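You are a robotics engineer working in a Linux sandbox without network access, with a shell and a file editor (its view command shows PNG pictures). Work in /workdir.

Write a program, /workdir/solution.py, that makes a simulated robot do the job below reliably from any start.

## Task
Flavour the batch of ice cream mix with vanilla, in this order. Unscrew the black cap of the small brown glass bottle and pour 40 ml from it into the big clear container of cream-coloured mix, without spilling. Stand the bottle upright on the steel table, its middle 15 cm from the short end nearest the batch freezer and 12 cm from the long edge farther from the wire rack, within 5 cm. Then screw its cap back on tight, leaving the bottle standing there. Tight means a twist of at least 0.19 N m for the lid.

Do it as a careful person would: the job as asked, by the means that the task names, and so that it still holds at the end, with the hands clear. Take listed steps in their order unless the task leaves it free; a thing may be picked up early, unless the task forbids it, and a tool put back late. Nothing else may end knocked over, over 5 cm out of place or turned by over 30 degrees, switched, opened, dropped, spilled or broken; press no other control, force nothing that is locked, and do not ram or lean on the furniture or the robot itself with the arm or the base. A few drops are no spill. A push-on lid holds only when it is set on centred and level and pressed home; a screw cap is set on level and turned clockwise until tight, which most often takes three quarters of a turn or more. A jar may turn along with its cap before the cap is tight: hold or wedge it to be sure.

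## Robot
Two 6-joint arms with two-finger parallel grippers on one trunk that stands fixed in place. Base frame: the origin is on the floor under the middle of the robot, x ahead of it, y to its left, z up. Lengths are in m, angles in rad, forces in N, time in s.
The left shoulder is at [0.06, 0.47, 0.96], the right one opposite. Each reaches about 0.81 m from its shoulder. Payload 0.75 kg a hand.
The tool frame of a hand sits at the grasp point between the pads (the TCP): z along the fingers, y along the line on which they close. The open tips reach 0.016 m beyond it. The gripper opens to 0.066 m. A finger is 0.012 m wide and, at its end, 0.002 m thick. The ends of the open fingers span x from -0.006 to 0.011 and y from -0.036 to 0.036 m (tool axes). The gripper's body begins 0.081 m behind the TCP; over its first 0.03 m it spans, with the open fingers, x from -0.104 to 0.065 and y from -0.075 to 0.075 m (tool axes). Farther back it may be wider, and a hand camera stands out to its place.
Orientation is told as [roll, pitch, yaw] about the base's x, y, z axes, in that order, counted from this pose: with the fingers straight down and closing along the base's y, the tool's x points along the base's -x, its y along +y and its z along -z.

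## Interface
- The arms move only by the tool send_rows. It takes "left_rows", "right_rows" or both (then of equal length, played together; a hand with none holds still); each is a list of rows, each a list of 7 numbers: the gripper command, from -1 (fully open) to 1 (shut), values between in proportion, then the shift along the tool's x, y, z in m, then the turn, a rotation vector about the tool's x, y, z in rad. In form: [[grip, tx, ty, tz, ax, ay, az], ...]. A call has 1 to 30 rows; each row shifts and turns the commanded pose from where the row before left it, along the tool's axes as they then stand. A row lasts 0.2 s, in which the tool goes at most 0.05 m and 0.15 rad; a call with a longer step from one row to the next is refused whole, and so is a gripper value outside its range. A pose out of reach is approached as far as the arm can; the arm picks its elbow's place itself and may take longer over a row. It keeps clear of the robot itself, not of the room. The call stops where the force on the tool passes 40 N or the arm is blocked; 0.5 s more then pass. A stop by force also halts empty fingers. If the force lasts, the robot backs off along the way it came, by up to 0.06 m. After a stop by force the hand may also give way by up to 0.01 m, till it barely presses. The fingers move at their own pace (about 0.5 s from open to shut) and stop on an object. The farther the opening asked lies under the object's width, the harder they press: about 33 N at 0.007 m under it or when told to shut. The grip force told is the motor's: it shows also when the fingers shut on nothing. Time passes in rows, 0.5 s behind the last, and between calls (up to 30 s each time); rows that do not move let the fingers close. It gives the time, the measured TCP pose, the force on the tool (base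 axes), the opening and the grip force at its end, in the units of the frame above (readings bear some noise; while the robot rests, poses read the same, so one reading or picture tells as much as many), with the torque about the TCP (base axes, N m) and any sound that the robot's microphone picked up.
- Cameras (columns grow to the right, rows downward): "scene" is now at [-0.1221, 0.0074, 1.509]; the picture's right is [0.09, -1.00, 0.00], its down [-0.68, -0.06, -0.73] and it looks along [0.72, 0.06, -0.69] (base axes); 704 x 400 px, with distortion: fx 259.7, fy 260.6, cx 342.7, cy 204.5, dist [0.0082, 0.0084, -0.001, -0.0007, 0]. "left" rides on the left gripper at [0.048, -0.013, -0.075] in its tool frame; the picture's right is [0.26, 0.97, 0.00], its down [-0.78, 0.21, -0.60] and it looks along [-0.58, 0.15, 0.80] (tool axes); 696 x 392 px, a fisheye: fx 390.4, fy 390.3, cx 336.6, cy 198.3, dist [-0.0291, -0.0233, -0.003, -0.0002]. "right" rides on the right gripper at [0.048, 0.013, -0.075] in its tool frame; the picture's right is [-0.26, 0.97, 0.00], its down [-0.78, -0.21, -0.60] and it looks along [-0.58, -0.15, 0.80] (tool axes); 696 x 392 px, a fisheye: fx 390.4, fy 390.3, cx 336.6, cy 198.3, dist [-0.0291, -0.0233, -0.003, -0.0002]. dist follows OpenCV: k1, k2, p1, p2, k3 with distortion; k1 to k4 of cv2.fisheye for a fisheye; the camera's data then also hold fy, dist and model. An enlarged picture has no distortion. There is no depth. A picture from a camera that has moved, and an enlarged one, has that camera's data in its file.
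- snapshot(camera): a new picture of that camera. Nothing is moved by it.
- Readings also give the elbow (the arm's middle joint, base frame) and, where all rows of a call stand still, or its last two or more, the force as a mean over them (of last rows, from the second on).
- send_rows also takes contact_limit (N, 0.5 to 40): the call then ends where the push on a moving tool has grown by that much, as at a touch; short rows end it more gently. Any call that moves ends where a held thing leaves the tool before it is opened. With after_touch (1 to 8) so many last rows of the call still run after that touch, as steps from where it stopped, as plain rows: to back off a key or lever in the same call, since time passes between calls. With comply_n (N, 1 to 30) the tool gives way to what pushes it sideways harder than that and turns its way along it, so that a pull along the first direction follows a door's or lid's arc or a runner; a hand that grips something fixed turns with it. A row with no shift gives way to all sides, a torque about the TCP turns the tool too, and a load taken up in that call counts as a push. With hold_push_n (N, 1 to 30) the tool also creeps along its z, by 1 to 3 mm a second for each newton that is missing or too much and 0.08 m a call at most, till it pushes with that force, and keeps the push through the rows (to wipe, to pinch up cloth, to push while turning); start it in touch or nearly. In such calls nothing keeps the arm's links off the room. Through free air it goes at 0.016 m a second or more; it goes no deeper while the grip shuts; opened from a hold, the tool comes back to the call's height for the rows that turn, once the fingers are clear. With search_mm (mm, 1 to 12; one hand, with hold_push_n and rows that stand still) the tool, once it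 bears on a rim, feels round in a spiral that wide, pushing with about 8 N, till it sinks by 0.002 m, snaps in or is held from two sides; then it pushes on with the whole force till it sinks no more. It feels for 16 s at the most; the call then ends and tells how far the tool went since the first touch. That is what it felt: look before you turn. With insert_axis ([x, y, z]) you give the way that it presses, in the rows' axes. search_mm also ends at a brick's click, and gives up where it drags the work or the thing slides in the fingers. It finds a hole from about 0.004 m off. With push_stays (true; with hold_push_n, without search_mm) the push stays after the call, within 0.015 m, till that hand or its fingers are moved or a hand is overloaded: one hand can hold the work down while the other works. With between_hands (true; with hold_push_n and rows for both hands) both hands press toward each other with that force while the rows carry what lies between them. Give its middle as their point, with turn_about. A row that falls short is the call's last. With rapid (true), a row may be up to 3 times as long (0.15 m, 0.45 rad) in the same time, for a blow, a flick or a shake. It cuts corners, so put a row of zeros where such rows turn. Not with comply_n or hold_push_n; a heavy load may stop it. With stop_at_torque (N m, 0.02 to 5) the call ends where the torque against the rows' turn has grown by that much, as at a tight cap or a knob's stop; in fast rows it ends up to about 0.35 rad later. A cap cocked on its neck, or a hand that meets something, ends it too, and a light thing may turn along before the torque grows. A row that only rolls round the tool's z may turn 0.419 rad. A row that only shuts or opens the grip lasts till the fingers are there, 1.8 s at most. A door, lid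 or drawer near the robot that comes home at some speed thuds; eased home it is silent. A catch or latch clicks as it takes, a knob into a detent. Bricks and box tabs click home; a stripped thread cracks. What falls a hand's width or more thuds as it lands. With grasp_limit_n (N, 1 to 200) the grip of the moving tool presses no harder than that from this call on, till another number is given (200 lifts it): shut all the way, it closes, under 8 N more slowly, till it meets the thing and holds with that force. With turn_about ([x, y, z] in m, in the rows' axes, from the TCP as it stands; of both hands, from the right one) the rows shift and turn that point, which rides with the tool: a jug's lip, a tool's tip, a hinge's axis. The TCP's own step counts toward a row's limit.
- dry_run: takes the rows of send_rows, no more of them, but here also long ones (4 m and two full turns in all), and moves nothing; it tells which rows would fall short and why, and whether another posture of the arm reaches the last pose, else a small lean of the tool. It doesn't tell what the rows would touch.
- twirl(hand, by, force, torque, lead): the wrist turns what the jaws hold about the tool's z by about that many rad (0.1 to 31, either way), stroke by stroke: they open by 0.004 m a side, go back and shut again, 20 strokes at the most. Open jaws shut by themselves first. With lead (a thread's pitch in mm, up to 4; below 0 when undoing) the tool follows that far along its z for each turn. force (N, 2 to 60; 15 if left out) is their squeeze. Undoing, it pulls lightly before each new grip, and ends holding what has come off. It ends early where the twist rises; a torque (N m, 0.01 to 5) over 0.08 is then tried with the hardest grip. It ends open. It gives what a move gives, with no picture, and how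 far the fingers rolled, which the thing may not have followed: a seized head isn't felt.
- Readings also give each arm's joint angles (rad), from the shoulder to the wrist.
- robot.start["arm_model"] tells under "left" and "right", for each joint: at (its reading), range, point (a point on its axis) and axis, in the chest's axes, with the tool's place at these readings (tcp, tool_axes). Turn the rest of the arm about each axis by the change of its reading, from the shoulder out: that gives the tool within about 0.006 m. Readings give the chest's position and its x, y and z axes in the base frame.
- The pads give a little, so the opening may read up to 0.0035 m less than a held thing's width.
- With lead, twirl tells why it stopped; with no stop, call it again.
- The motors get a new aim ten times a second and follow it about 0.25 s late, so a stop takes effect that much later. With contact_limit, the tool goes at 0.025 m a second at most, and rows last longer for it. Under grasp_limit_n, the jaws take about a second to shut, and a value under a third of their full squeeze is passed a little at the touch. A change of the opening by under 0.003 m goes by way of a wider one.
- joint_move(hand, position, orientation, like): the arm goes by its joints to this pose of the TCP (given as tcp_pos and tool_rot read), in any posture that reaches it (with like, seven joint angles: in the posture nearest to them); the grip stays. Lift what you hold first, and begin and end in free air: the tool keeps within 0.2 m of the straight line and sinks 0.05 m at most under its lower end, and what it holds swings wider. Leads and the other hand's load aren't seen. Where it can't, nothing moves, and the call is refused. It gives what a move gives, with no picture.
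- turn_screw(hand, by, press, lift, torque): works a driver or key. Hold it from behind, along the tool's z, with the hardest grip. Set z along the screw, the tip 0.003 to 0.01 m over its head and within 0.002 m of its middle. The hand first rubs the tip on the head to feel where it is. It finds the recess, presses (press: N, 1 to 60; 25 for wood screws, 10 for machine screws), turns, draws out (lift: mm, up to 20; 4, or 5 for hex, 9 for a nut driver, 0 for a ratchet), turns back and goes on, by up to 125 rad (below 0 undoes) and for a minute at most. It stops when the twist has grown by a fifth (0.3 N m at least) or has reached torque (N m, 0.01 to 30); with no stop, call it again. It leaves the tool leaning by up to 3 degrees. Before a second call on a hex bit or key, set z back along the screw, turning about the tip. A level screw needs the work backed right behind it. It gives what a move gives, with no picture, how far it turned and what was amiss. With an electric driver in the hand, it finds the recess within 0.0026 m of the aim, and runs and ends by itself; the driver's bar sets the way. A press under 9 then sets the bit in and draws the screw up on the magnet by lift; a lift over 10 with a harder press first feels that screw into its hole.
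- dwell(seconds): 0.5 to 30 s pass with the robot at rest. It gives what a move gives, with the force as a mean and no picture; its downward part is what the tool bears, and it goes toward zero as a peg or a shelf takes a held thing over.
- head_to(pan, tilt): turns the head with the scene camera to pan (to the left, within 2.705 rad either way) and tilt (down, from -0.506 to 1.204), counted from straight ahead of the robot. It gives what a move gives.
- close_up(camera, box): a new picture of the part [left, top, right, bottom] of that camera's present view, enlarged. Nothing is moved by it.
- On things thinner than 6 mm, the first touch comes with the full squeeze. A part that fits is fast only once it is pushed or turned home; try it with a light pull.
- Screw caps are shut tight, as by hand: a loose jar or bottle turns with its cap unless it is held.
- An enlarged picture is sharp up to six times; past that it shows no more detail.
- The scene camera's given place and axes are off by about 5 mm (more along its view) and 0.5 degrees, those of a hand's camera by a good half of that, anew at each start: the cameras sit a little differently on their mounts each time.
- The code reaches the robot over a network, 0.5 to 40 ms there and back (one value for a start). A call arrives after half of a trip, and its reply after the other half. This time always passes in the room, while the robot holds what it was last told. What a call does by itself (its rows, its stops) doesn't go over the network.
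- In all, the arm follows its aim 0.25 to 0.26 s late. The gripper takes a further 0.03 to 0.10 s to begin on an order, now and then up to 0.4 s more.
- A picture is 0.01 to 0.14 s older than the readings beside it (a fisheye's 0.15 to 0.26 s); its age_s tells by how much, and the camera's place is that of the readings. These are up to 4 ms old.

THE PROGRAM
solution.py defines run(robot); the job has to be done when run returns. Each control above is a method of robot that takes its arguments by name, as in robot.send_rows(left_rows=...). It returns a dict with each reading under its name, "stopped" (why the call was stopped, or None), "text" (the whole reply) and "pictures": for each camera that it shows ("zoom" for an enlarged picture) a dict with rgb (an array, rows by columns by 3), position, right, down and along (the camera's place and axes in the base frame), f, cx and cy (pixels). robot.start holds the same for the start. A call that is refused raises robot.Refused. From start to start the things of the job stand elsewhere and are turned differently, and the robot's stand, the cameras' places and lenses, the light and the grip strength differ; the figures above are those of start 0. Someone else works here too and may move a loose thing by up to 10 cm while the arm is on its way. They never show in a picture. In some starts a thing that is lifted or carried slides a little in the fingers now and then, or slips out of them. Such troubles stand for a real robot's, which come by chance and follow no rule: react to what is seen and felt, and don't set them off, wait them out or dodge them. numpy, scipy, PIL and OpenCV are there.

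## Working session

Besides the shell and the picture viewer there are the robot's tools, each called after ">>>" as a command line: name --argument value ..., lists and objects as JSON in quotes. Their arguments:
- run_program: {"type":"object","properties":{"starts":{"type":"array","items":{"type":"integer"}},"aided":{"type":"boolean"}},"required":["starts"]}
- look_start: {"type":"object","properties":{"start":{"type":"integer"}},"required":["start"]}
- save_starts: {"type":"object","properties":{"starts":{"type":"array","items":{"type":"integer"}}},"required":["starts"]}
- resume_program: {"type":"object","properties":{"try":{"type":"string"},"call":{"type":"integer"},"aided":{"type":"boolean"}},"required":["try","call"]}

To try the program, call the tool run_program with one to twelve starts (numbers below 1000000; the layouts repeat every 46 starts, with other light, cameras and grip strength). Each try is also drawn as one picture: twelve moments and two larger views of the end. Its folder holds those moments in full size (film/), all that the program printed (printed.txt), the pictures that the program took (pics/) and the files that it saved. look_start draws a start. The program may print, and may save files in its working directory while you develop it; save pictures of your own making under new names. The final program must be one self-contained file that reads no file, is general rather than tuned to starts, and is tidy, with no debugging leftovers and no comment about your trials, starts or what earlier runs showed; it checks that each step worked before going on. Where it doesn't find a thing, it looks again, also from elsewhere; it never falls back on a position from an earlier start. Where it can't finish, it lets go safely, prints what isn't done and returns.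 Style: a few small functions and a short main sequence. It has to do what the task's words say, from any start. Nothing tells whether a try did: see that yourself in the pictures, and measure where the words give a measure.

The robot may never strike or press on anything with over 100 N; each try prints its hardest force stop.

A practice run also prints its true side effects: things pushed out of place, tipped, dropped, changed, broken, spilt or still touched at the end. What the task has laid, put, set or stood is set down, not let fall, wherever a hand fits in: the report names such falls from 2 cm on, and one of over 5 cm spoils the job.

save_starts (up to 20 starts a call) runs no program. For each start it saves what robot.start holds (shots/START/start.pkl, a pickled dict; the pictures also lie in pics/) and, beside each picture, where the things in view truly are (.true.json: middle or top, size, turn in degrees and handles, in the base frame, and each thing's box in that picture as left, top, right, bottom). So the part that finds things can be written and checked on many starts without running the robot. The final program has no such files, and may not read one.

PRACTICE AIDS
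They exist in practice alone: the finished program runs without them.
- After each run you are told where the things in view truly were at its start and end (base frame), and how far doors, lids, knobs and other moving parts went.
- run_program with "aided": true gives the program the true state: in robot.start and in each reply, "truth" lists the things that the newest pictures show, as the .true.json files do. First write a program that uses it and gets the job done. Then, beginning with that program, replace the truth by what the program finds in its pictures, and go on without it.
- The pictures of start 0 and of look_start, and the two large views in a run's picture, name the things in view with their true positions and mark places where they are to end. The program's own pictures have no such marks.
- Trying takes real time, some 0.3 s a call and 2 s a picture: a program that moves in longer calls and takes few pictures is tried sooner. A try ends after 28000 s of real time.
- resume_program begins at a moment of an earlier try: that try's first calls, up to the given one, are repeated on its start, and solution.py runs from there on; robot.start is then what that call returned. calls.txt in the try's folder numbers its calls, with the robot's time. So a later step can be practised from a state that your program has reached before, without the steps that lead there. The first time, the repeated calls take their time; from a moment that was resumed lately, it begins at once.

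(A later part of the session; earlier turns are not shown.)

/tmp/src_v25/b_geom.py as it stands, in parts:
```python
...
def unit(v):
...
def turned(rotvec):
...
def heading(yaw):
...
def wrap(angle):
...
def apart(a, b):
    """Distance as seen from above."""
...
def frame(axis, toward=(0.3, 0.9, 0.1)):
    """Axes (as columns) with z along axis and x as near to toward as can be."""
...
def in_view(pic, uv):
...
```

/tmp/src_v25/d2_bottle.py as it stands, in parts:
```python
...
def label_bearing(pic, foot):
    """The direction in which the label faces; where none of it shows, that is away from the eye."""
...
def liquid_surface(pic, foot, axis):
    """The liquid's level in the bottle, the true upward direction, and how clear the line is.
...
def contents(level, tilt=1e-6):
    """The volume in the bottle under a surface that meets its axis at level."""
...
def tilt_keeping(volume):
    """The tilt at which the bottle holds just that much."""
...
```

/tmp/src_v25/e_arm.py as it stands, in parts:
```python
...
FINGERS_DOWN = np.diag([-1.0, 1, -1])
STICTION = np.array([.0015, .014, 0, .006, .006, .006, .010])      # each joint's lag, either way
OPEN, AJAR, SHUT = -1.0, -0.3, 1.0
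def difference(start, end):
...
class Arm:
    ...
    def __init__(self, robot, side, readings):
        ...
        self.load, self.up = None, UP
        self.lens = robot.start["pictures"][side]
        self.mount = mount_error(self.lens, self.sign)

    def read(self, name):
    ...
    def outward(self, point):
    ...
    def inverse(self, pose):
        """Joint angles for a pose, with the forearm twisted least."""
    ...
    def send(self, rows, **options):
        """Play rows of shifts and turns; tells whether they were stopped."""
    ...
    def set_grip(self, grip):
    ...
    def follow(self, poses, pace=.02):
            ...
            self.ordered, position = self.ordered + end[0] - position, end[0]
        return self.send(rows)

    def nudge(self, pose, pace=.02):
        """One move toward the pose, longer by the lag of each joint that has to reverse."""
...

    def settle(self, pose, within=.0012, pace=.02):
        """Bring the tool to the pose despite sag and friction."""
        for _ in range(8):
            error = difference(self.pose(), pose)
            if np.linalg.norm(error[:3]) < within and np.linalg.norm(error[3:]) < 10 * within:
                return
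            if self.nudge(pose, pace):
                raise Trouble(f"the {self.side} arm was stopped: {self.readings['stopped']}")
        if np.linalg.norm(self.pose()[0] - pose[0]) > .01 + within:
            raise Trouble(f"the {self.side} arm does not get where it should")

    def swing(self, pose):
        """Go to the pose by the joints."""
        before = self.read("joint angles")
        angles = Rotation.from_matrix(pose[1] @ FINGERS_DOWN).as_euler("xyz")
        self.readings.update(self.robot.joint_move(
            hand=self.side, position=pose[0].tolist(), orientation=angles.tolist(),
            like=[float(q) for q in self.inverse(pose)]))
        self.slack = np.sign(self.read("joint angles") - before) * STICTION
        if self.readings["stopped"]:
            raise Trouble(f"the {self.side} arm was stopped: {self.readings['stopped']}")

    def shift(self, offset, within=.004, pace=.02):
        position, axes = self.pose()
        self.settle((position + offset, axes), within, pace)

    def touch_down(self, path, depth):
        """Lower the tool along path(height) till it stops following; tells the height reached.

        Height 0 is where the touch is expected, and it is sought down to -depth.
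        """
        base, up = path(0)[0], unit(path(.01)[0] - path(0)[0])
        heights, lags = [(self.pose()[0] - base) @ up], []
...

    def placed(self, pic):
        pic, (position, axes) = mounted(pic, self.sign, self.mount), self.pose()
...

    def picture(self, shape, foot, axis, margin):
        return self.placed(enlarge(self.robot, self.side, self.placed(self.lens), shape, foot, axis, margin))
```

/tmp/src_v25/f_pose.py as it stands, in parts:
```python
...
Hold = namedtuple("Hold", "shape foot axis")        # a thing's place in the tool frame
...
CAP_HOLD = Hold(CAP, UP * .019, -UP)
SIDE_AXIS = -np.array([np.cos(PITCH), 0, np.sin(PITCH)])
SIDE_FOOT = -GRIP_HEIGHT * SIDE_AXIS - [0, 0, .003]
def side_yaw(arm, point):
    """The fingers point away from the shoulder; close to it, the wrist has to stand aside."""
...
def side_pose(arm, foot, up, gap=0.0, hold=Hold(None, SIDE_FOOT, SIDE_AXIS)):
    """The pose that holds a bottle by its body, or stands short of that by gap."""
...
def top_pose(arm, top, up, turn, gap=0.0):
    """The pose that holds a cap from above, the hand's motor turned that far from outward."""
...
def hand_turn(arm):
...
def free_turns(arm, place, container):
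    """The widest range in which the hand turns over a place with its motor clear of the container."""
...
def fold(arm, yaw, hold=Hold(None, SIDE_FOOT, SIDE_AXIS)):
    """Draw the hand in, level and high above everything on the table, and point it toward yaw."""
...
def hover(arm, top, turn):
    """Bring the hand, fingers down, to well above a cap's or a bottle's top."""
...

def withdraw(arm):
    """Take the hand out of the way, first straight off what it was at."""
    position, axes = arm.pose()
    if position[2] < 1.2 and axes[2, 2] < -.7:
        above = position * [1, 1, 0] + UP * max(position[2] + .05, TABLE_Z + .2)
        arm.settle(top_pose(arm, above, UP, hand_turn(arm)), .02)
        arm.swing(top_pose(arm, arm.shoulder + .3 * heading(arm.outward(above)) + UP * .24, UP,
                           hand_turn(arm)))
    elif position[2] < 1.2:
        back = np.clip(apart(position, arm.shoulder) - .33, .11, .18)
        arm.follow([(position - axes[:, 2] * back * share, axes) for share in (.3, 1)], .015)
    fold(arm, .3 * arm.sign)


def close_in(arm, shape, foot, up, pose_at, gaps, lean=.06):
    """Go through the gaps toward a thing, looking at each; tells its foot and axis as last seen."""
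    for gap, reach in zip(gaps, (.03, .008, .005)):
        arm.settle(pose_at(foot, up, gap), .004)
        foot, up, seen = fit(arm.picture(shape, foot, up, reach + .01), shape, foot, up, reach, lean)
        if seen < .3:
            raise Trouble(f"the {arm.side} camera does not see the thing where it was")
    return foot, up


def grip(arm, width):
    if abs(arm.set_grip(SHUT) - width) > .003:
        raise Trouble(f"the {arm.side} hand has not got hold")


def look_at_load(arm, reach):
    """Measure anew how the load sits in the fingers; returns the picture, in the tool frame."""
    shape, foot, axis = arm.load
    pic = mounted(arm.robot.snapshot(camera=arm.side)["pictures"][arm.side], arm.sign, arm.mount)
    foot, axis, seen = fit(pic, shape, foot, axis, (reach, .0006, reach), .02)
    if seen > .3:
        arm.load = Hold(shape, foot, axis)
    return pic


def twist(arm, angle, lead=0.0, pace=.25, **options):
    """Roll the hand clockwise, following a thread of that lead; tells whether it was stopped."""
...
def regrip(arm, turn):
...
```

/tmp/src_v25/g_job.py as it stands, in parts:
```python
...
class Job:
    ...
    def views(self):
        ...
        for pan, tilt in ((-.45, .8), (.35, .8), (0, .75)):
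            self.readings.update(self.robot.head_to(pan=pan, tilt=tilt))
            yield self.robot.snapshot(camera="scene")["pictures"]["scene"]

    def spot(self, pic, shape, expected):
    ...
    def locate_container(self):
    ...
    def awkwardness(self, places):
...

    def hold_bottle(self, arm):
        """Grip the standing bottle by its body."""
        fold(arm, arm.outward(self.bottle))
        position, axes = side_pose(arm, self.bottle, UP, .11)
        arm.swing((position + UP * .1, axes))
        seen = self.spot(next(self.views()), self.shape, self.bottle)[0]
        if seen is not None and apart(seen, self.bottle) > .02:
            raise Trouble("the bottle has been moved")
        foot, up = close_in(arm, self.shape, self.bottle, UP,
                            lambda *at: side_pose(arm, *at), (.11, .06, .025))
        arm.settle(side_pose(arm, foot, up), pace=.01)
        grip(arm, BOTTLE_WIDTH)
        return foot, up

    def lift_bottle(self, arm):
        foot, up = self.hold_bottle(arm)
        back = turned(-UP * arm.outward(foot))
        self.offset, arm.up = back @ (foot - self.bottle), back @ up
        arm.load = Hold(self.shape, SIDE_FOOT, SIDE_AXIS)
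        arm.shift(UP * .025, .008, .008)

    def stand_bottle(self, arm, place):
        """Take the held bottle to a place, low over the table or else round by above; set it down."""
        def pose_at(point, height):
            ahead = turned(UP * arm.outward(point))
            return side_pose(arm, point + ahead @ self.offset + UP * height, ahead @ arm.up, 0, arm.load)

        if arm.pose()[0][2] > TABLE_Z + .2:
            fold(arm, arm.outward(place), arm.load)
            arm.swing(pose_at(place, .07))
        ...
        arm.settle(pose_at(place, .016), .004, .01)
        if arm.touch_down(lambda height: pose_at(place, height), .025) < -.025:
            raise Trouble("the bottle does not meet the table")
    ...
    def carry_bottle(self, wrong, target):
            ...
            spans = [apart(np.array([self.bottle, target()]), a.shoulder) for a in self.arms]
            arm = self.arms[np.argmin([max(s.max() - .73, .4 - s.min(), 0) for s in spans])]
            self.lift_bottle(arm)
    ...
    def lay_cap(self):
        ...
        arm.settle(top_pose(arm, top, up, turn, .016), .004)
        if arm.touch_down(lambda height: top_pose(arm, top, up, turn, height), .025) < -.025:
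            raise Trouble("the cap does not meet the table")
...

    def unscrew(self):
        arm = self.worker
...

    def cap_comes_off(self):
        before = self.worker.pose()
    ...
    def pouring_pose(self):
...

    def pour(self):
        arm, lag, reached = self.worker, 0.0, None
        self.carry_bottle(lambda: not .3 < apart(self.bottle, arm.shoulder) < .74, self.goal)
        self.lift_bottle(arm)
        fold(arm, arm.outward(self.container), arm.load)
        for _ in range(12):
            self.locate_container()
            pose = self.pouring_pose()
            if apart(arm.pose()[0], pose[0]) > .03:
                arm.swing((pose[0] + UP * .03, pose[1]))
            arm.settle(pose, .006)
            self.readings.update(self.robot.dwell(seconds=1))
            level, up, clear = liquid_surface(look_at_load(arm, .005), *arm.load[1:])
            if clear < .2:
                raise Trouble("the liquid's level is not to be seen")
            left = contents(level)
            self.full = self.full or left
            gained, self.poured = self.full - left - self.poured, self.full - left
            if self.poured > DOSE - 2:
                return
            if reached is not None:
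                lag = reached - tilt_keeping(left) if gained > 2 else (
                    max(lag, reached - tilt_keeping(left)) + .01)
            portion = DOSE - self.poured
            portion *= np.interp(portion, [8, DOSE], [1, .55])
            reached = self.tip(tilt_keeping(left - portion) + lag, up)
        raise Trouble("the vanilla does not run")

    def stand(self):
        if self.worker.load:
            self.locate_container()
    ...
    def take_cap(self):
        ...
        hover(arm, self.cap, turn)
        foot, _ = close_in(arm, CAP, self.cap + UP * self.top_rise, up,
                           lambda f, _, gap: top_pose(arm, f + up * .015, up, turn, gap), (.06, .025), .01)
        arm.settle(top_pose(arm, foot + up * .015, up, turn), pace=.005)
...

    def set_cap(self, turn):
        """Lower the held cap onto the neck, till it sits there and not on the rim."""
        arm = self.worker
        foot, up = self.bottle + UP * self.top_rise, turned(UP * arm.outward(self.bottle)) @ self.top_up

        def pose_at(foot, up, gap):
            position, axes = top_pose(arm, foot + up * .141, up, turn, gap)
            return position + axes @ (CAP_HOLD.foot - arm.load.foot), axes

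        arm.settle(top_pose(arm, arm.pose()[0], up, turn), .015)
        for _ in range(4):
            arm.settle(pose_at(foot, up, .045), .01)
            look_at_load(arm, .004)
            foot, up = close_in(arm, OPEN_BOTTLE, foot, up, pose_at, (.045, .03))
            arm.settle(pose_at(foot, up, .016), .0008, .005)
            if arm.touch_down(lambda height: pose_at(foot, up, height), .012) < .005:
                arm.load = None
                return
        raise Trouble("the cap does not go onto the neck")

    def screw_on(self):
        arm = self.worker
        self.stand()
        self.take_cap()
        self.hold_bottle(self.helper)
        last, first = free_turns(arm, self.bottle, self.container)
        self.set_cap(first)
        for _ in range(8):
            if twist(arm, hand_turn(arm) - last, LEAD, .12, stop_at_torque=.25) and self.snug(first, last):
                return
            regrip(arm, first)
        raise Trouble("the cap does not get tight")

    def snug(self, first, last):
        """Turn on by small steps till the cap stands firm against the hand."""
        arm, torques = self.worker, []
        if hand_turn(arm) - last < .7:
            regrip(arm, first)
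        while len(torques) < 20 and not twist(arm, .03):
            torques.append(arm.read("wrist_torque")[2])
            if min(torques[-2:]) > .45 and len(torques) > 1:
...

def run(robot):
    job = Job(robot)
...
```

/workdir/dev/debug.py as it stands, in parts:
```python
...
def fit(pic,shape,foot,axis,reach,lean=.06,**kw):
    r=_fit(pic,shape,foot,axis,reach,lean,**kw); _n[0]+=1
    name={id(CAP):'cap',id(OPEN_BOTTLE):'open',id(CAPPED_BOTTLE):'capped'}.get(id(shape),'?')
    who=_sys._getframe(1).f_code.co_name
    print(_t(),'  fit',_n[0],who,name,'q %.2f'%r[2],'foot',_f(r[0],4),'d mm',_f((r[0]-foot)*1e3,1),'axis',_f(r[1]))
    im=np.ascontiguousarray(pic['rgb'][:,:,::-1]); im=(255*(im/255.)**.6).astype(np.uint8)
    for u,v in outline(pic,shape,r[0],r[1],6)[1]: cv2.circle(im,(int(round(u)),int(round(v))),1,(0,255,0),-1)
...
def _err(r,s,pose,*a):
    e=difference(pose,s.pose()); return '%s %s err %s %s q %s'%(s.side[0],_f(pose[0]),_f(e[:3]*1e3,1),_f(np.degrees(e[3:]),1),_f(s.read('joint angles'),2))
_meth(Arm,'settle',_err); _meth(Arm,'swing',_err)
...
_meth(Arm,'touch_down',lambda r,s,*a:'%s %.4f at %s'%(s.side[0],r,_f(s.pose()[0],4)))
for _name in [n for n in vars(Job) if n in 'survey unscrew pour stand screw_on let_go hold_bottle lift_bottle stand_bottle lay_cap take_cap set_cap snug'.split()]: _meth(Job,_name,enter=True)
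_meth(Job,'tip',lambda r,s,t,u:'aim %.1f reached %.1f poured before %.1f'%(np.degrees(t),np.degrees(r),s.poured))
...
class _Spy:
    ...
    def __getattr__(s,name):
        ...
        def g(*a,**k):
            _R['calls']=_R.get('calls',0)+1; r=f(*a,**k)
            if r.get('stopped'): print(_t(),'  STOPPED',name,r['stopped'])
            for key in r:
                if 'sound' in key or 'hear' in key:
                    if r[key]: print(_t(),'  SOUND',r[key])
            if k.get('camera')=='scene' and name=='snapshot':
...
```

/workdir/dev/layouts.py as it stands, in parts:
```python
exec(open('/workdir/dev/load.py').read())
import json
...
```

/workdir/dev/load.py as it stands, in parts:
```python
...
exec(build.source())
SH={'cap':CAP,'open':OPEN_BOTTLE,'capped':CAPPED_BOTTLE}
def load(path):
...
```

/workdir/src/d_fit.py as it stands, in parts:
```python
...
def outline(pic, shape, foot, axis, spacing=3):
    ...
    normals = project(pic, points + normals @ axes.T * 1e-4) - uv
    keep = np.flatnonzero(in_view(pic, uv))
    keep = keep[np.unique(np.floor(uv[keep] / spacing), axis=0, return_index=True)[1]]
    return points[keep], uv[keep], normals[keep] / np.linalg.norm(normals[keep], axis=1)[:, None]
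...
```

>>> resume_program --try "025_start4" --call 35 --aided true

```text
start 4: the program ran to its end; ended at 50 s after 11 calls; force stops 1, the hardest at 40 N; side effects: vanilla extract is still touched; picture: runs/029_start4/film.png
truly, at the start (base frame, m): vanilla extract bottle middle [0.3, 0.229, 0.957], turned -139.0 degrees; clear mix container middle [0.572, 0.122, 1.032], turned 146.0 degrees; soap pump middle [0.479, 0.35, 1.066], slid to -0.0 (shut 0.0, open 0.013); big white pail middle [0.45, 0.571, 1.007], turned -20.0 degrees; tall white ice cream tub middle [0.45, 0.571, 1.027], turned -90.0 degrees; lid middle [0.3, 0.229, 1.021], turned -139.0 degrees; lilac hand soap middle [0.475, 0.353, 0.965], turned 2.0 degrees; white spatula middle [0.716, 0.471, 1.011], turned -70.0 degrees; short white ice cream tub middle [0.7, 0.465, 0.998], turned -90.0 degrees
truly, at the end (base frame, m): vanilla extract bottle middle [0.282, 0.183, 0.958], turned -139.0 degrees; clear mix container middle [0.572, 0.122, 1.032], turned 146.0 degrees; lid middle [0.282, 0.183, 1.021], turned -139.0 degrees; lilac hand soap middle [0.475, 0.353, 0.965], turned 2.0 degrees; soap pump middle [0.479, 0.35, 1.066], slid to -0.0 (shut 0.0, open 0.013); big white pail middle [0.45, 0.571, 1.007], turned -20.0 degrees; tall white ice cream tub middle [0.45, 0.571, 1.027], turned -90.0 degrees
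truly, parts that move: soap pump slides from 0 (shut) to 13 (open) mm: -0 at the start, -0 to -0 on the way, -0 at the end
01, -0.01, -0.04, 0.06] (1)
back 0.000 dz 0.040 d 0.746 [0.3045, 0.2345, 0.9623] q [1.24, 0.87, 0.0, 1.01, -0.01, -0.04, 0.06] F [-0.6 -2.5 -0.2]
[  0.0 #3]   swing r [0.296, 0.206, 1.003] err [0.4, 1.4, -40.5] [-3.3, 1.2, 0.3] q [1.24, 0.76, 0.0, 1.22, -0.01, -0.13, 0.06] (1)
back 0.030 dz 0.040 d 0.718 [0.2963, 0.2078, 0.9621] q [1.24, 0.76, 0.0, 1.22, -0.01, -0.13, 0.06] F [ 7.5 26.5  0.5]
[  0.0 #4]   swing r [0.286, 0.178, 1.003] err [1.0, 1.9, -40.6] [-3.6, 1.2, 0.2] q [1.23, 0.66, 0.0, 1.4, -0.01, -0.21, 0.06] (1)
back 0.060 dz 0.040 d 0.688 [0.287, 0.1799, 0.962] q [1.23, 0.66, 0.0, 1.4, -0.01, -0.21, 0.06] F [ 8.2 23.7 -0.7]
[  0.0 #5]   swing r [0.306, 0.235, 1.003] err [-2.0, -2.5, -24.1] [-2.4, 0.8, 0.3] q [1.24, 0.84, 0.0, 1.02, -0.03, -0.03, 0.08] (1)
back 0.000 dz 0.040 d 0.743 [0.3038, 0.2322, 0.9785] q [1.24, 0.84, 0.0, 1.02, -0.03, -0.03, 0.08] F [ -8.  -30.   -4.1]
[  0.0 #6]   swing r [0.312, 0.254, 1.003] err [-1.1, -2.2, -25.5] [-2.4, 0.7, 0.2] q [1.24, 0.94, 0.0, 0.84, 0.0, 0.06, 0.04] (1)
back -0.020 dz 0.040 d 0.764 [0.3113, 0.2514, 0.9771] q [1.24, 0.94, 0.0, 0.84, 0.0, 0.06, 0.04] F [-11.4 -33.3  -3.2]
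[  0.0 #7]   swing r [0.306, 0.235, 1.003] err [-0.1, 1.8, -40.5] [-3.2, 1.1, 0.1] q [1.24, 0.88, 0.0, 0.99, -0.02, -0.02, 0.07] (1)
back 0.000 dz 0.040 d 0.748 [0.3057, 0.2365, 0.9621] q [1.24, 0.88, 0.0, 0.99, -0.02, -0.02, 0.07] F [ 9.2 30.1 -4. ]
[  0.0 #8]   swing r [0.316, 0.263, 1.003] err [-0.7, -1.3, -26.8] [-2.5, 0.8, 0.2] q [1.23, 1.0, 0.0, 0.71, 0.02, 0.12, 0.03] (1)
back -0.030 dz 0.040 d 0.775 [0.315, 0.2617, 0.9758] q [1.23, 1.0, 0.0, 0.71, 0.02, 0.12, 0.03] F [-13.1 -36.3  -3.7]
[  0.0 #9]   STOPPED joint_move stopped (right hand): the force on the tool passed its limit at 40 N (the readings are from after the stop); the commanded pose is now the measured one
!! the right arm was stopped: stopped (right hand): the force o
back -0.025 dz 0.040 d 0.775 [0.315, 0.2615, 0.9744] q [1.23, 1.0, 0.0, 0.71, 0.02, 0.12, 0.03] F [1.2 6.  0.8]
[  0.0 #10]   swing r [0.312, 0.254, 1.003] err [0.1, 1.7, -40.5] [-3.2, 1.2, 0.3] q [1.24, 0.98, 0.0, 0.8, 0.05, 0.07, 0.0] (1)
back -0.020 dz 0.040 d 0.768 [0.3125, 0.2553, 0.9621] q [1.24, 0.98, 0.0, 0.8, 0.05, 0.07, 0.0] F [13.3 35.7 -2.6]
[  0.0 #11]   swing r [0.289, 0.187, 1.003] err [0.4, 1.4, -40.9] [-3.6, 1.2, 0.3] q [1.23, 0.7, 0.0, 1.34, -0.03, -0.18, 0.07] (1)
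back 0.050 dz 0.040 d 0.698 [0.2897, 0.1889, 0.9617] q [1.23, 0.7, 0.0, 1.34, -0.03, -0.18, 0.07] F [ 9.2 24.6 -7.4]
```

```bash
cd /workdir && ./show 029 | grep -v "  swing"
```

```text
start d 0.746 [0.3058, 0.2347, 0.9626] q [1.24, 0.88, 0.0, 1.03, 0.01, -0.12, 0.04] F [ 4.1 15.  -0.8]
back 0.000 dz 0.040 d 0.746 [0.3045, 0.2345, 0.9623] q [1.24, 0.87, 0.0, 1.01, -0.01, -0.04, 0.06] F [-0.6 -2.5 -0.2]
back 0.030 dz 0.040 d 0.718 [0.2963, 0.2078, 0.9621] q [1.24, 0.76, 0.0, 1.22, -0.01, -0.13, 0.06] F [ 7.5 26.5  0.5]
back 0.060 dz 0.040 d 0.688 [0.287, 0.1799, 0.962] q [1.23, 0.66, 0.0, 1.4, -0.01, -0.21, 0.06] F [ 8.2 23.7 -0.7]
back 0.000 dz 0.040 d 0.743 [0.3038, 0.2322, 0.9785] q [1.24, 0.84, 0.0, 1.02, -0.03, -0.03, 0.08] F [ -8.  -30.   -4.1]
back -0.020 dz 0.040 d 0.764 [0.3113, 0.2514, 0.9771] q [1.24, 0.94, 0.0, 0.84, 0.0, 0.06, 0.04] F [-11.4 -33.3  -3.2]
back 0.000 dz 0.040 d 0.748 [0.3057, 0.2365, 0.9621] q [1.24, 0.88, 0.0, 0.99, -0.02, -0.02, 0.07] F [ 9.2 30.1 -4. ]
back -0.030 dz 0.040 d 0.775 [0.315, 0.2617, 0.9758] q [1.23, 1.0, 0.0, 0.71, 0.02, 0.12, 0.03] F [-13.1 -36.3  -3.7]
[  0.0 #9]   STOPPED joint_move stopped (right hand): the force on the tool passed its limit at 40 N (the readings are from after the stop); the commanded pose is now the meas
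!! the right arm was stopped: stopped (right hand): the force o
back -0.025 dz 0.040 d 0.775 [0.315, 0.2615, 0.9744] q [1.23, 1.0, 0.0, 0.71, 0.02, 0.12, 0.03] F [1.2 6.  0.8]
back -0.020 dz 0.040 d 0.768 [0.3125, 0.2553, 0.9621] q [1.24, 0.98, 0.0, 0.8, 0.05, 0.07, 0.0] F [13.3 35.7 -2.6]
back 0.050 dz 0.040 d 0.698 [0.2897, 0.1889, 0.9617] q [1.23, 0.7, 0.0, 1.34, -0.03, -0.18, 0.07] F [ 9.2 24.6 -7.4]
```

```bash
cd /workdir && cat > /tmp/e.py <<'E'
import sys; sys.path.insert(0,'dev')
from sub import *
sub('src/d_fit.py','''    keep = np.flatnonzero(in_view(pic, uv))
''','''    shown = in_view(pic, uv)
    if "held_cap" in pic:
        rays, cap = points - pic["position"], pic["held_cap"] - pic["position"]
        shown &= np.linalg.norm(np.cross(rays, cap), axis=1) > .0168 * np.linalg.norm(rays, axis=1)
    keep = np.flatnonzero(shown)
''')
sub('src/e_arm.py','''        return self.send(rows)
''','''        return self.send(rows + [np.zeros(6)])
''')
between('src/e_arm.py','    def settle(','    def shift(','''    def settle(self, pose, within=.0012, pace=.02):
        """Bring the tool to the pose despite sag and friction."""
        for attempt in range(10):
            error = difference(self.pose(), pose) * (1 - attempt / 14)
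            if np.linalg.norm(error[:3]) < within and np.linalg.norm(error[3:]) < 10 * within:
                return
            stretched = self.read("joint angles")[3] < 1.3      # friction alone may stop it then
            if self.nudge(pose, min(pace, .006) if stretched and attempt else pace) and not stretched:
                raise Trouble(f"the {self.side} arm was stopped: {self.readings['stopped']}")
        if np.linalg.norm(self.pose()[0] - pose[0]) > .004 + 2 * within:
            raise Trouble(f"the {self.side} arm does not get where it should")

    def swing(self, pose):
        """Go to the pose by the joints; where there is no way, from a little higher."""
        angles = Rotation.from_matrix(pose[1] @ FINGERS_DOWN).as_euler("xyz")
        for _ in range(4):
            before = self.read("joint angles")
            try:
                self.readings.update(self.robot.joint_move(
                    hand=self.side, position=pose[0].tolist(), orientation=angles.tolist(),
                    like=[float(q) for q in self.inverse(pose)]))
            except self.robot.Refused:
                self.shift(UP * .04, .015)
                continue
            self.slack = np.sign(self.read("joint angles") - before) * STICTION
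            if not self.readings["stopped"]:
                return
            if self.read("joint angles")[3] > 1.3:
                raise Trouble(f"the {self.side} arm was stopped: {self.readings['stopped']}")
        raise Trouble(f"the {self.side} arm finds no way")

''')
between('src/e_arm.py','    def touch_down(','    def placed(','''    def touch_down(self, path, depth, ease):
        """Lower the tool along path(height) till it stops following; tells the height reached.

        Height 0 is where the touch is expected, and it is sought down to -depth.
        With ease, the push is taken off again.
        """
        base, up = path(0)[0], unit(path(.01)[0] - path(0)[0])
        heights, lags = [(self.pose()[0] - base) @ up], []
        while heights[-1] > -depth and not self.nudge(path(heights[-1] - .004), pace=.0025):
            heights.append((self.pose()[0] - base) @ up)
            lags.append(heights[-1] - self.ordered @ up)
            push = lags[-1] - min(lags)
            if heights[-2] - heights[-1] < .0015 and push > (.005 if heights[-1] < .004 else .013):
                if ease:
                    self.send([[*(up @ self.pose()[1] * push), 0, 0, 0]])
                break
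        return heights[-1]

''')
between('src/e_arm.py','    def picture(',None,'''    def look(self, shape, foot, axis, reach, lean):
        """Find a thing near the given place in a new picture: (picture, foot, axis)."""
        self.readings.update(self.robot.dwell(seconds=.5))      # pictures are older than readings
        margin = np.max(reach) + .004
        pic = self.placed(enlarge(self.robot, self.side, self.placed(self.lens), shape, foot, axis, margin))
        if self.load and self.load.shape is CAP and shape is not CAP:
            position, axes = self.pose()
            pic["held_cap"] = position + axes @ (self.load.foot + self.load.axis * .0075)
        foot, axis, seen = fit(pic, shape, foot, axis, reach, lean)
        if seen < .45:
            raise Trouble(f"the {self.side} camera does not see the thing where it was")
        return pic, foot, axis
''')
between('src/f_pose.py','def withdraw(','def twist(','''def withdraw(arm):
    """Take the hand out of the way, first straight off what it was at."""
    position, axes = arm.pose()
    if position[2] < 1.2 and axes[2, 2] < -.7:
        above = position * [1, 1, 0] + UP * max(position[2] + .05, TABLE_Z + .2)
        arm.settle(top_pose(arm, above, UP, hand_turn(arm)), .02)
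        arm.swing(top_pose(arm, arm.shoulder + .3 * heading(arm.outward(above)) + UP * .24, UP,
                           hand_turn(arm)))
    elif position[2] < 1.2:
        arm.settle((position - axes[:, 2] * .04, axes), .02, .006)
        back = np.clip(apart(position, arm.shoulder) - .33, .11, .18)
        arm.settle((position - axes[:, 2] * back, axes), .025, .015)
    fold(arm, .3 * arm.sign)


def close_in(arm, shape, foot, up, pose_at, gaps, lean=.06):
    """Go through the gaps toward a thing, looking at each; tells what the last look showed."""
    for gap, reach in zip(gaps, (.03, .008, .005)):
        arm.settle(pose_at(foot, up, gap), .004)
        pic, foot, up = arm.look(shape, foot, up, reach, lean)
    return pic, foot, up


def grip(arm, width):
    if abs(arm.set_grip(SHUT) - width) > .003:
        raise Trouble(f"the {arm.side} hand has not got hold")


def look_at_load(arm, reach):
    """Measure anew how the load sits in the fingers; returns the picture, in the tool frame."""
    shape, foot, axis = arm.load
    arm.readings.update(arm.robot.dwell(seconds=.5))
    lens = mounted(arm.lens, arm.sign, arm.mount)
    pic = mounted(enlarge(arm.robot, arm.side, lens, shape, foot, axis, reach), arm.sign, arm.mount)
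    foot, axis, seen = fit(pic, shape, foot, axis, (reach, .001, reach), .04)
    if seen > .45:
        arm.load = Hold(shape, foot, axis)
    return pic


''')
sub('src/e_arm.py','        self.lens = robot.start["pictures"][side]\n','        self.lens = robot.start["pictures"][side]\n')
sub('src/g_job.py','''            self.readings.update(self.robot.head_to(pan=pan, tilt=tilt))
''','''            self.robot.head_to(pan=pan, tilt=tilt)
            self.readings.update(self.robot.dwell(seconds=.5))
''')
between('src/g_job.py','    def hold_bottle(','    def stand_bottle(','''    def hold_bottle(self, arm):
        """Grip the standing bottle by its body; tells what the last look at it showed."""
        fold(arm, arm.outward(self.bottle))
        position, axes = side_pose(arm, self.bottle, UP, .11)
        arm.swing((position + UP * .1, axes))
        pic, foot, up = close_in(arm, self.shape, self.bottle, UP,
                                 lambda *at: side_pose(arm, *at), (.11, .06, .025))
        short = np.clip(apart(foot, arm.shoulder) - .72, 0, .008)
        arm.settle(side_pose(arm, foot, up, short), pace=.008)
        grip(arm, BOTTLE_WIDTH)
        return pic, foot, up

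    def lift_bottle(self, arm):
        pic, foot, up = self.hold_bottle(arm)
        if self.shape is OPEN_BOTTLE and self.full is None:
            self.full = self.measure(pic, foot, up)[0]
        back = turned(-UP * arm.outward(foot))
        self.offset, arm.up = back @ (foot - self.bottle), back @ up
        arm.load = Hold(self.shape, SIDE_FOOT, SIDE_AXIS)
        arm.shift(UP * .025, .008, .008)

    def measure(self, pic, foot, axis):
        """The volume in the bottle, and the upward direction that its surface shows."""
        level, up, clear = liquid_surface(pic, foot, axis)
        if clear < .2:
            raise Trouble("the liquid's level is not to be seen")
        return contents(level), up

''')
sub('src/g_job.py','pose_at(place, height), .025)','pose_at(place, height), .025, True)','turn, height), .025)','turn, height), .025, True)',
'max(s.max() - .73, .4 - s.min(), 0)','max(s.max() - .66, (.42 - s.min()) / 2, 0)')
between('src/g_job.py','    def unscrew(','    def cap_comes_off(','''    def grip_top(self, turn):
        """Grip the standing bottle's cap, or its neck, from above."""
        arm, height = self.worker, self.shape[-1][1]
        hover(arm, self.bottle, turn)
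        _, foot, up = close_in(arm, self.shape, self.bottle, UP,
                               lambda f, u, gap: top_pose(arm, f + u * height, u, turn, gap), (.06, .02))
        arm.settle(top_pose(arm, foot + up * height, up, turn), pace=.008)
        grip(arm, CAP_WIDTH if self.shape is CAPPED_BOTTLE else 2 * MOUTH)
        self.top_up, self.top_rise = turned(-UP * arm.outward(foot)) @ up, foot[2] - TABLE_Z

    def label_error(self, zoom):
        """The turn that would take the label away from the worker, which has to see the liquid."""
        return wrap(side_yaw(self.worker, self.bottle) - label_bearing(zoom, self.bottle))

    def grip_and_turn(self, angle):
        first, last = free_turns(self.worker, self.bottle, self.container)
        self.grip_top(first if angle >= 0 else last)
        if abs(angle) > .4:
            twist(self.worker, -np.clip(angle - np.sign(angle) * .25, first - last, last - first))

    def make_handy(self):
        return self.carry_bottle(lambda: self.awkwardness(self.bottle) > .02,
                                 lambda: self.handy_place(self.bottle, 1))

    def unscrew(self):
        arm = self.worker
        if self.shape is OPEN_BOTTLE:
            return
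        self.grip_and_turn(self.label_error(self.make_handy()))
        self.hold_bottle(self.helper)
        first, last = free_turns(arm, self.bottle, self.container)
        for stroke in range(1, 10):
            regrip(arm, first)
            twist(arm, first - last, LEAD)
            if stroke * (last - first) > 4 and self.cap_comes_off():
                break
        else:
            raise Trouble("the cap does not come off")
        self.shape, arm.load = OPEN_BOTTLE, CAP_HOLD
        arm.settle(top_pose(arm, arm.pose()[0] + UP * .02, UP, last), .008)
        self.helper.set_grip(OPEN)
        withdraw(self.helper)
        self.lay_cap()

''')
between('src/g_job.py','    def pour(','    def stand(','''    def pour(self):
        arm, lag, reached = self.worker, 0.0, None
        if self.poured > DOSE - 1:
            return
        zoom = self.carry_bottle(lambda: not .3 < apart(self.bottle, arm.shoulder) < .68, self.goal)
        if abs(self.label_error(zoom)) > 1.1:
            self.grip_and_turn(self.label_error(self.make_handy()))
            self.let_go()
        self.lift_bottle(arm)
        fold(arm, arm.outward(self.container), arm.load)
        for dose in range(14):
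            self.locate_container()
            pose = self.pouring_pose()
            if apart(arm.pose()[0], pose[0]) > .03:
                arm.swing((pose[0] + UP * .03, pose[1]))
            arm.settle(pose, .006)
            pic = look_at_load(arm, .005)
            left, up = self.measure(pic, *arm.load[1:]) if dose or self.poured else (self.full, arm.load.axis)
            gained, self.poured = self.full - left - self.poured, self.full - left
            if self.poured > DOSE - 1:
                return
            if reached is not None:
                lag = reached - tilt_keeping(left) if gained > 1.5 else (
                    max(lag, reached - tilt_keeping(left)) + .006)
            portion = DOSE - self.poured
            portion *= np.interp(portion, [2, 10, DOSE], [1, .7, .55])
            reached = self.tip(tilt_keeping(left - portion) + lag, up)
        raise Trouble("the vanilla does not run")

''')
sub('src/g_job.py','        foot, _ = close_in(arm, CAP,','        _, foot, _ = close_in(arm, CAP,','(.06, .025), .01)','(.06, .02), .01)')
between('src/g_job.py','    def set_cap(','    def snug(','''    def set_cap(self, turn):
        """Lower the held cap onto the neck, till it sits there and not on the rim."""
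        arm = self.worker
        foot, up = self.bottle + UP * self.top_rise, turned(UP * arm.outward(self.bottle)) @ self.top_up

        def pose_at(foot, up, gap):
            position, axes = top_pose(arm, foot + up * .141, up, turn, gap)
            return position + axes @ (CAP_HOLD.foot - arm.load.foot), axes

        arm.settle(top_pose(arm, arm.pose()[0], up, turn), .015)
        arm.settle(pose_at(foot, up, .055), .01)
        look_at_load(arm, .005)
        _, foot, up = close_in(arm, OPEN_BOTTLE, foot, up, pose_at, (.055, .04))
        for _ in range(4):
            for gap in (.028, .014):
                arm.settle(pose_at(foot, up, gap), .0012, .005)
                foot = arm.look(NECK, foot, up, .003, .003)[1]
            arm.settle(pose_at(foot, up, .012), .0007, .005)
            arm.touch_down(lambda height: pose_at(foot, up, height), .01, False)
            foot = arm.look(NECK, foot, up, .003, .003)[1]
            look_at_load(arm, .003)
            if (arm.pose()[0] - pose_at(foot, up, 0)[0]) @ up < .004:
                self.shape, arm.load = CAPPED_BOTTLE, None
                return
        raise Trouble("the cap does not go onto the neck")

    def screw_on(self):
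        arm = self.worker
        self.stand()
        last, first = free_turns(arm, self.bottle, self.container)
        if self.shape is OPEN_BOTTLE:
            self.take_cap()
            self.hold_bottle(self.helper)
            self.set_cap(first)
        else:
            self.grip_top(first)
            self.hold_bottle(self.helper)
        for _ in range(8):
            if twist(arm, hand_turn(arm) - last, LEAD, .12, stop_at_torque=.25) and self.snug(first, last):
                return
            regrip(arm, first)
        raise Trouble("the cap does not get tight")

''')
between('src/g_job.py','def run(robot):',None,'''def attempt(step, robot):
    """Run a step; tells what went wrong in it, if anything."""
    try:
        step()
    except (Trouble, robot.Refused) as trouble:
        return str(trouble)


def run(robot):
    job = Job(robot)
    steps = [("find the things", job.survey), ("unscrew the cap", job.unscrew),
             ("pour the vanilla", job.pour), ("stand the bottle at its place", job.stand),
             ("screw the cap on", job.screw_on)]
    attempt(job.let_go, robot)
    for number, (name, step) in enumerate(steps):
        for _ in range(4):
            trouble = attempt(step, robot)
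            if not trouble:
                break
            print(f"Could not {name}: {trouble}.")
            attempt(job.let_go, robot)
        else:
            print("Not done:", ", ".join(name for name, _ in steps[number:]))
            return
    attempt(job.let_go, robot)
    print(f"Poured {job.poured:.0f} ml; the bottle stands at its place, its cap tight.")
''')
# debug: state snapshots, tracebacks, sizes
sub('dev/debug.py',"id(CAPPED_BOTTLE):'capped'}","id(CAPPED_BOTTLE):'capped',id(NECK):'neck'}","who=_sys._getframe(1).f_code.co_name\n","who=_sys._getframe(1).f_code.co_name\n    if who=='look': who=_sys._getframe(2).f_code.co_name\n",
"lay_cap take_cap","grip_top lay_cap take_cap",
"'%s %s err %s %s q %s'%(s.side[0],_f(pose[0]),_f(e[:3]*1e3,1),_f(np.degrees(e[3:]),1),_f(s.read('joint angles'),2))","'%s %s err %s %s q %s F%d'%(s.side[0],_f(pose[0]),_f(e[:3]*1e3,1),_f(np.degrees(e[3:]),1),_f(s.read('joint angles'),2),np.linalg.norm(s.read('contact_force')))",
"            _R['calls']=_R.get('calls',0)+1; r=f(*a,**k)\n","""            _R['calls']=_R.get('calls',0)+1
            try: r=f(*a,**k)
            except s._r.Refused as e:
                print(_t(),'  REFUSED',name,e); raise
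""")
sub('dev/load.py',"'capped':CAPPED_BOTTLE}","'capped':CAPPED_BOTTLE,'neck':NECK}")
E
python3 /tmp/e.py; python3 dev/build.py debug
```

```text
['a_head.py', 'b_geom.py', 'c_scene.py', 'd_fit.py', 'd2_bottle.py', 'e_arm.py', 'f_pose.py', 'g_job.py'] 1209 lines
```

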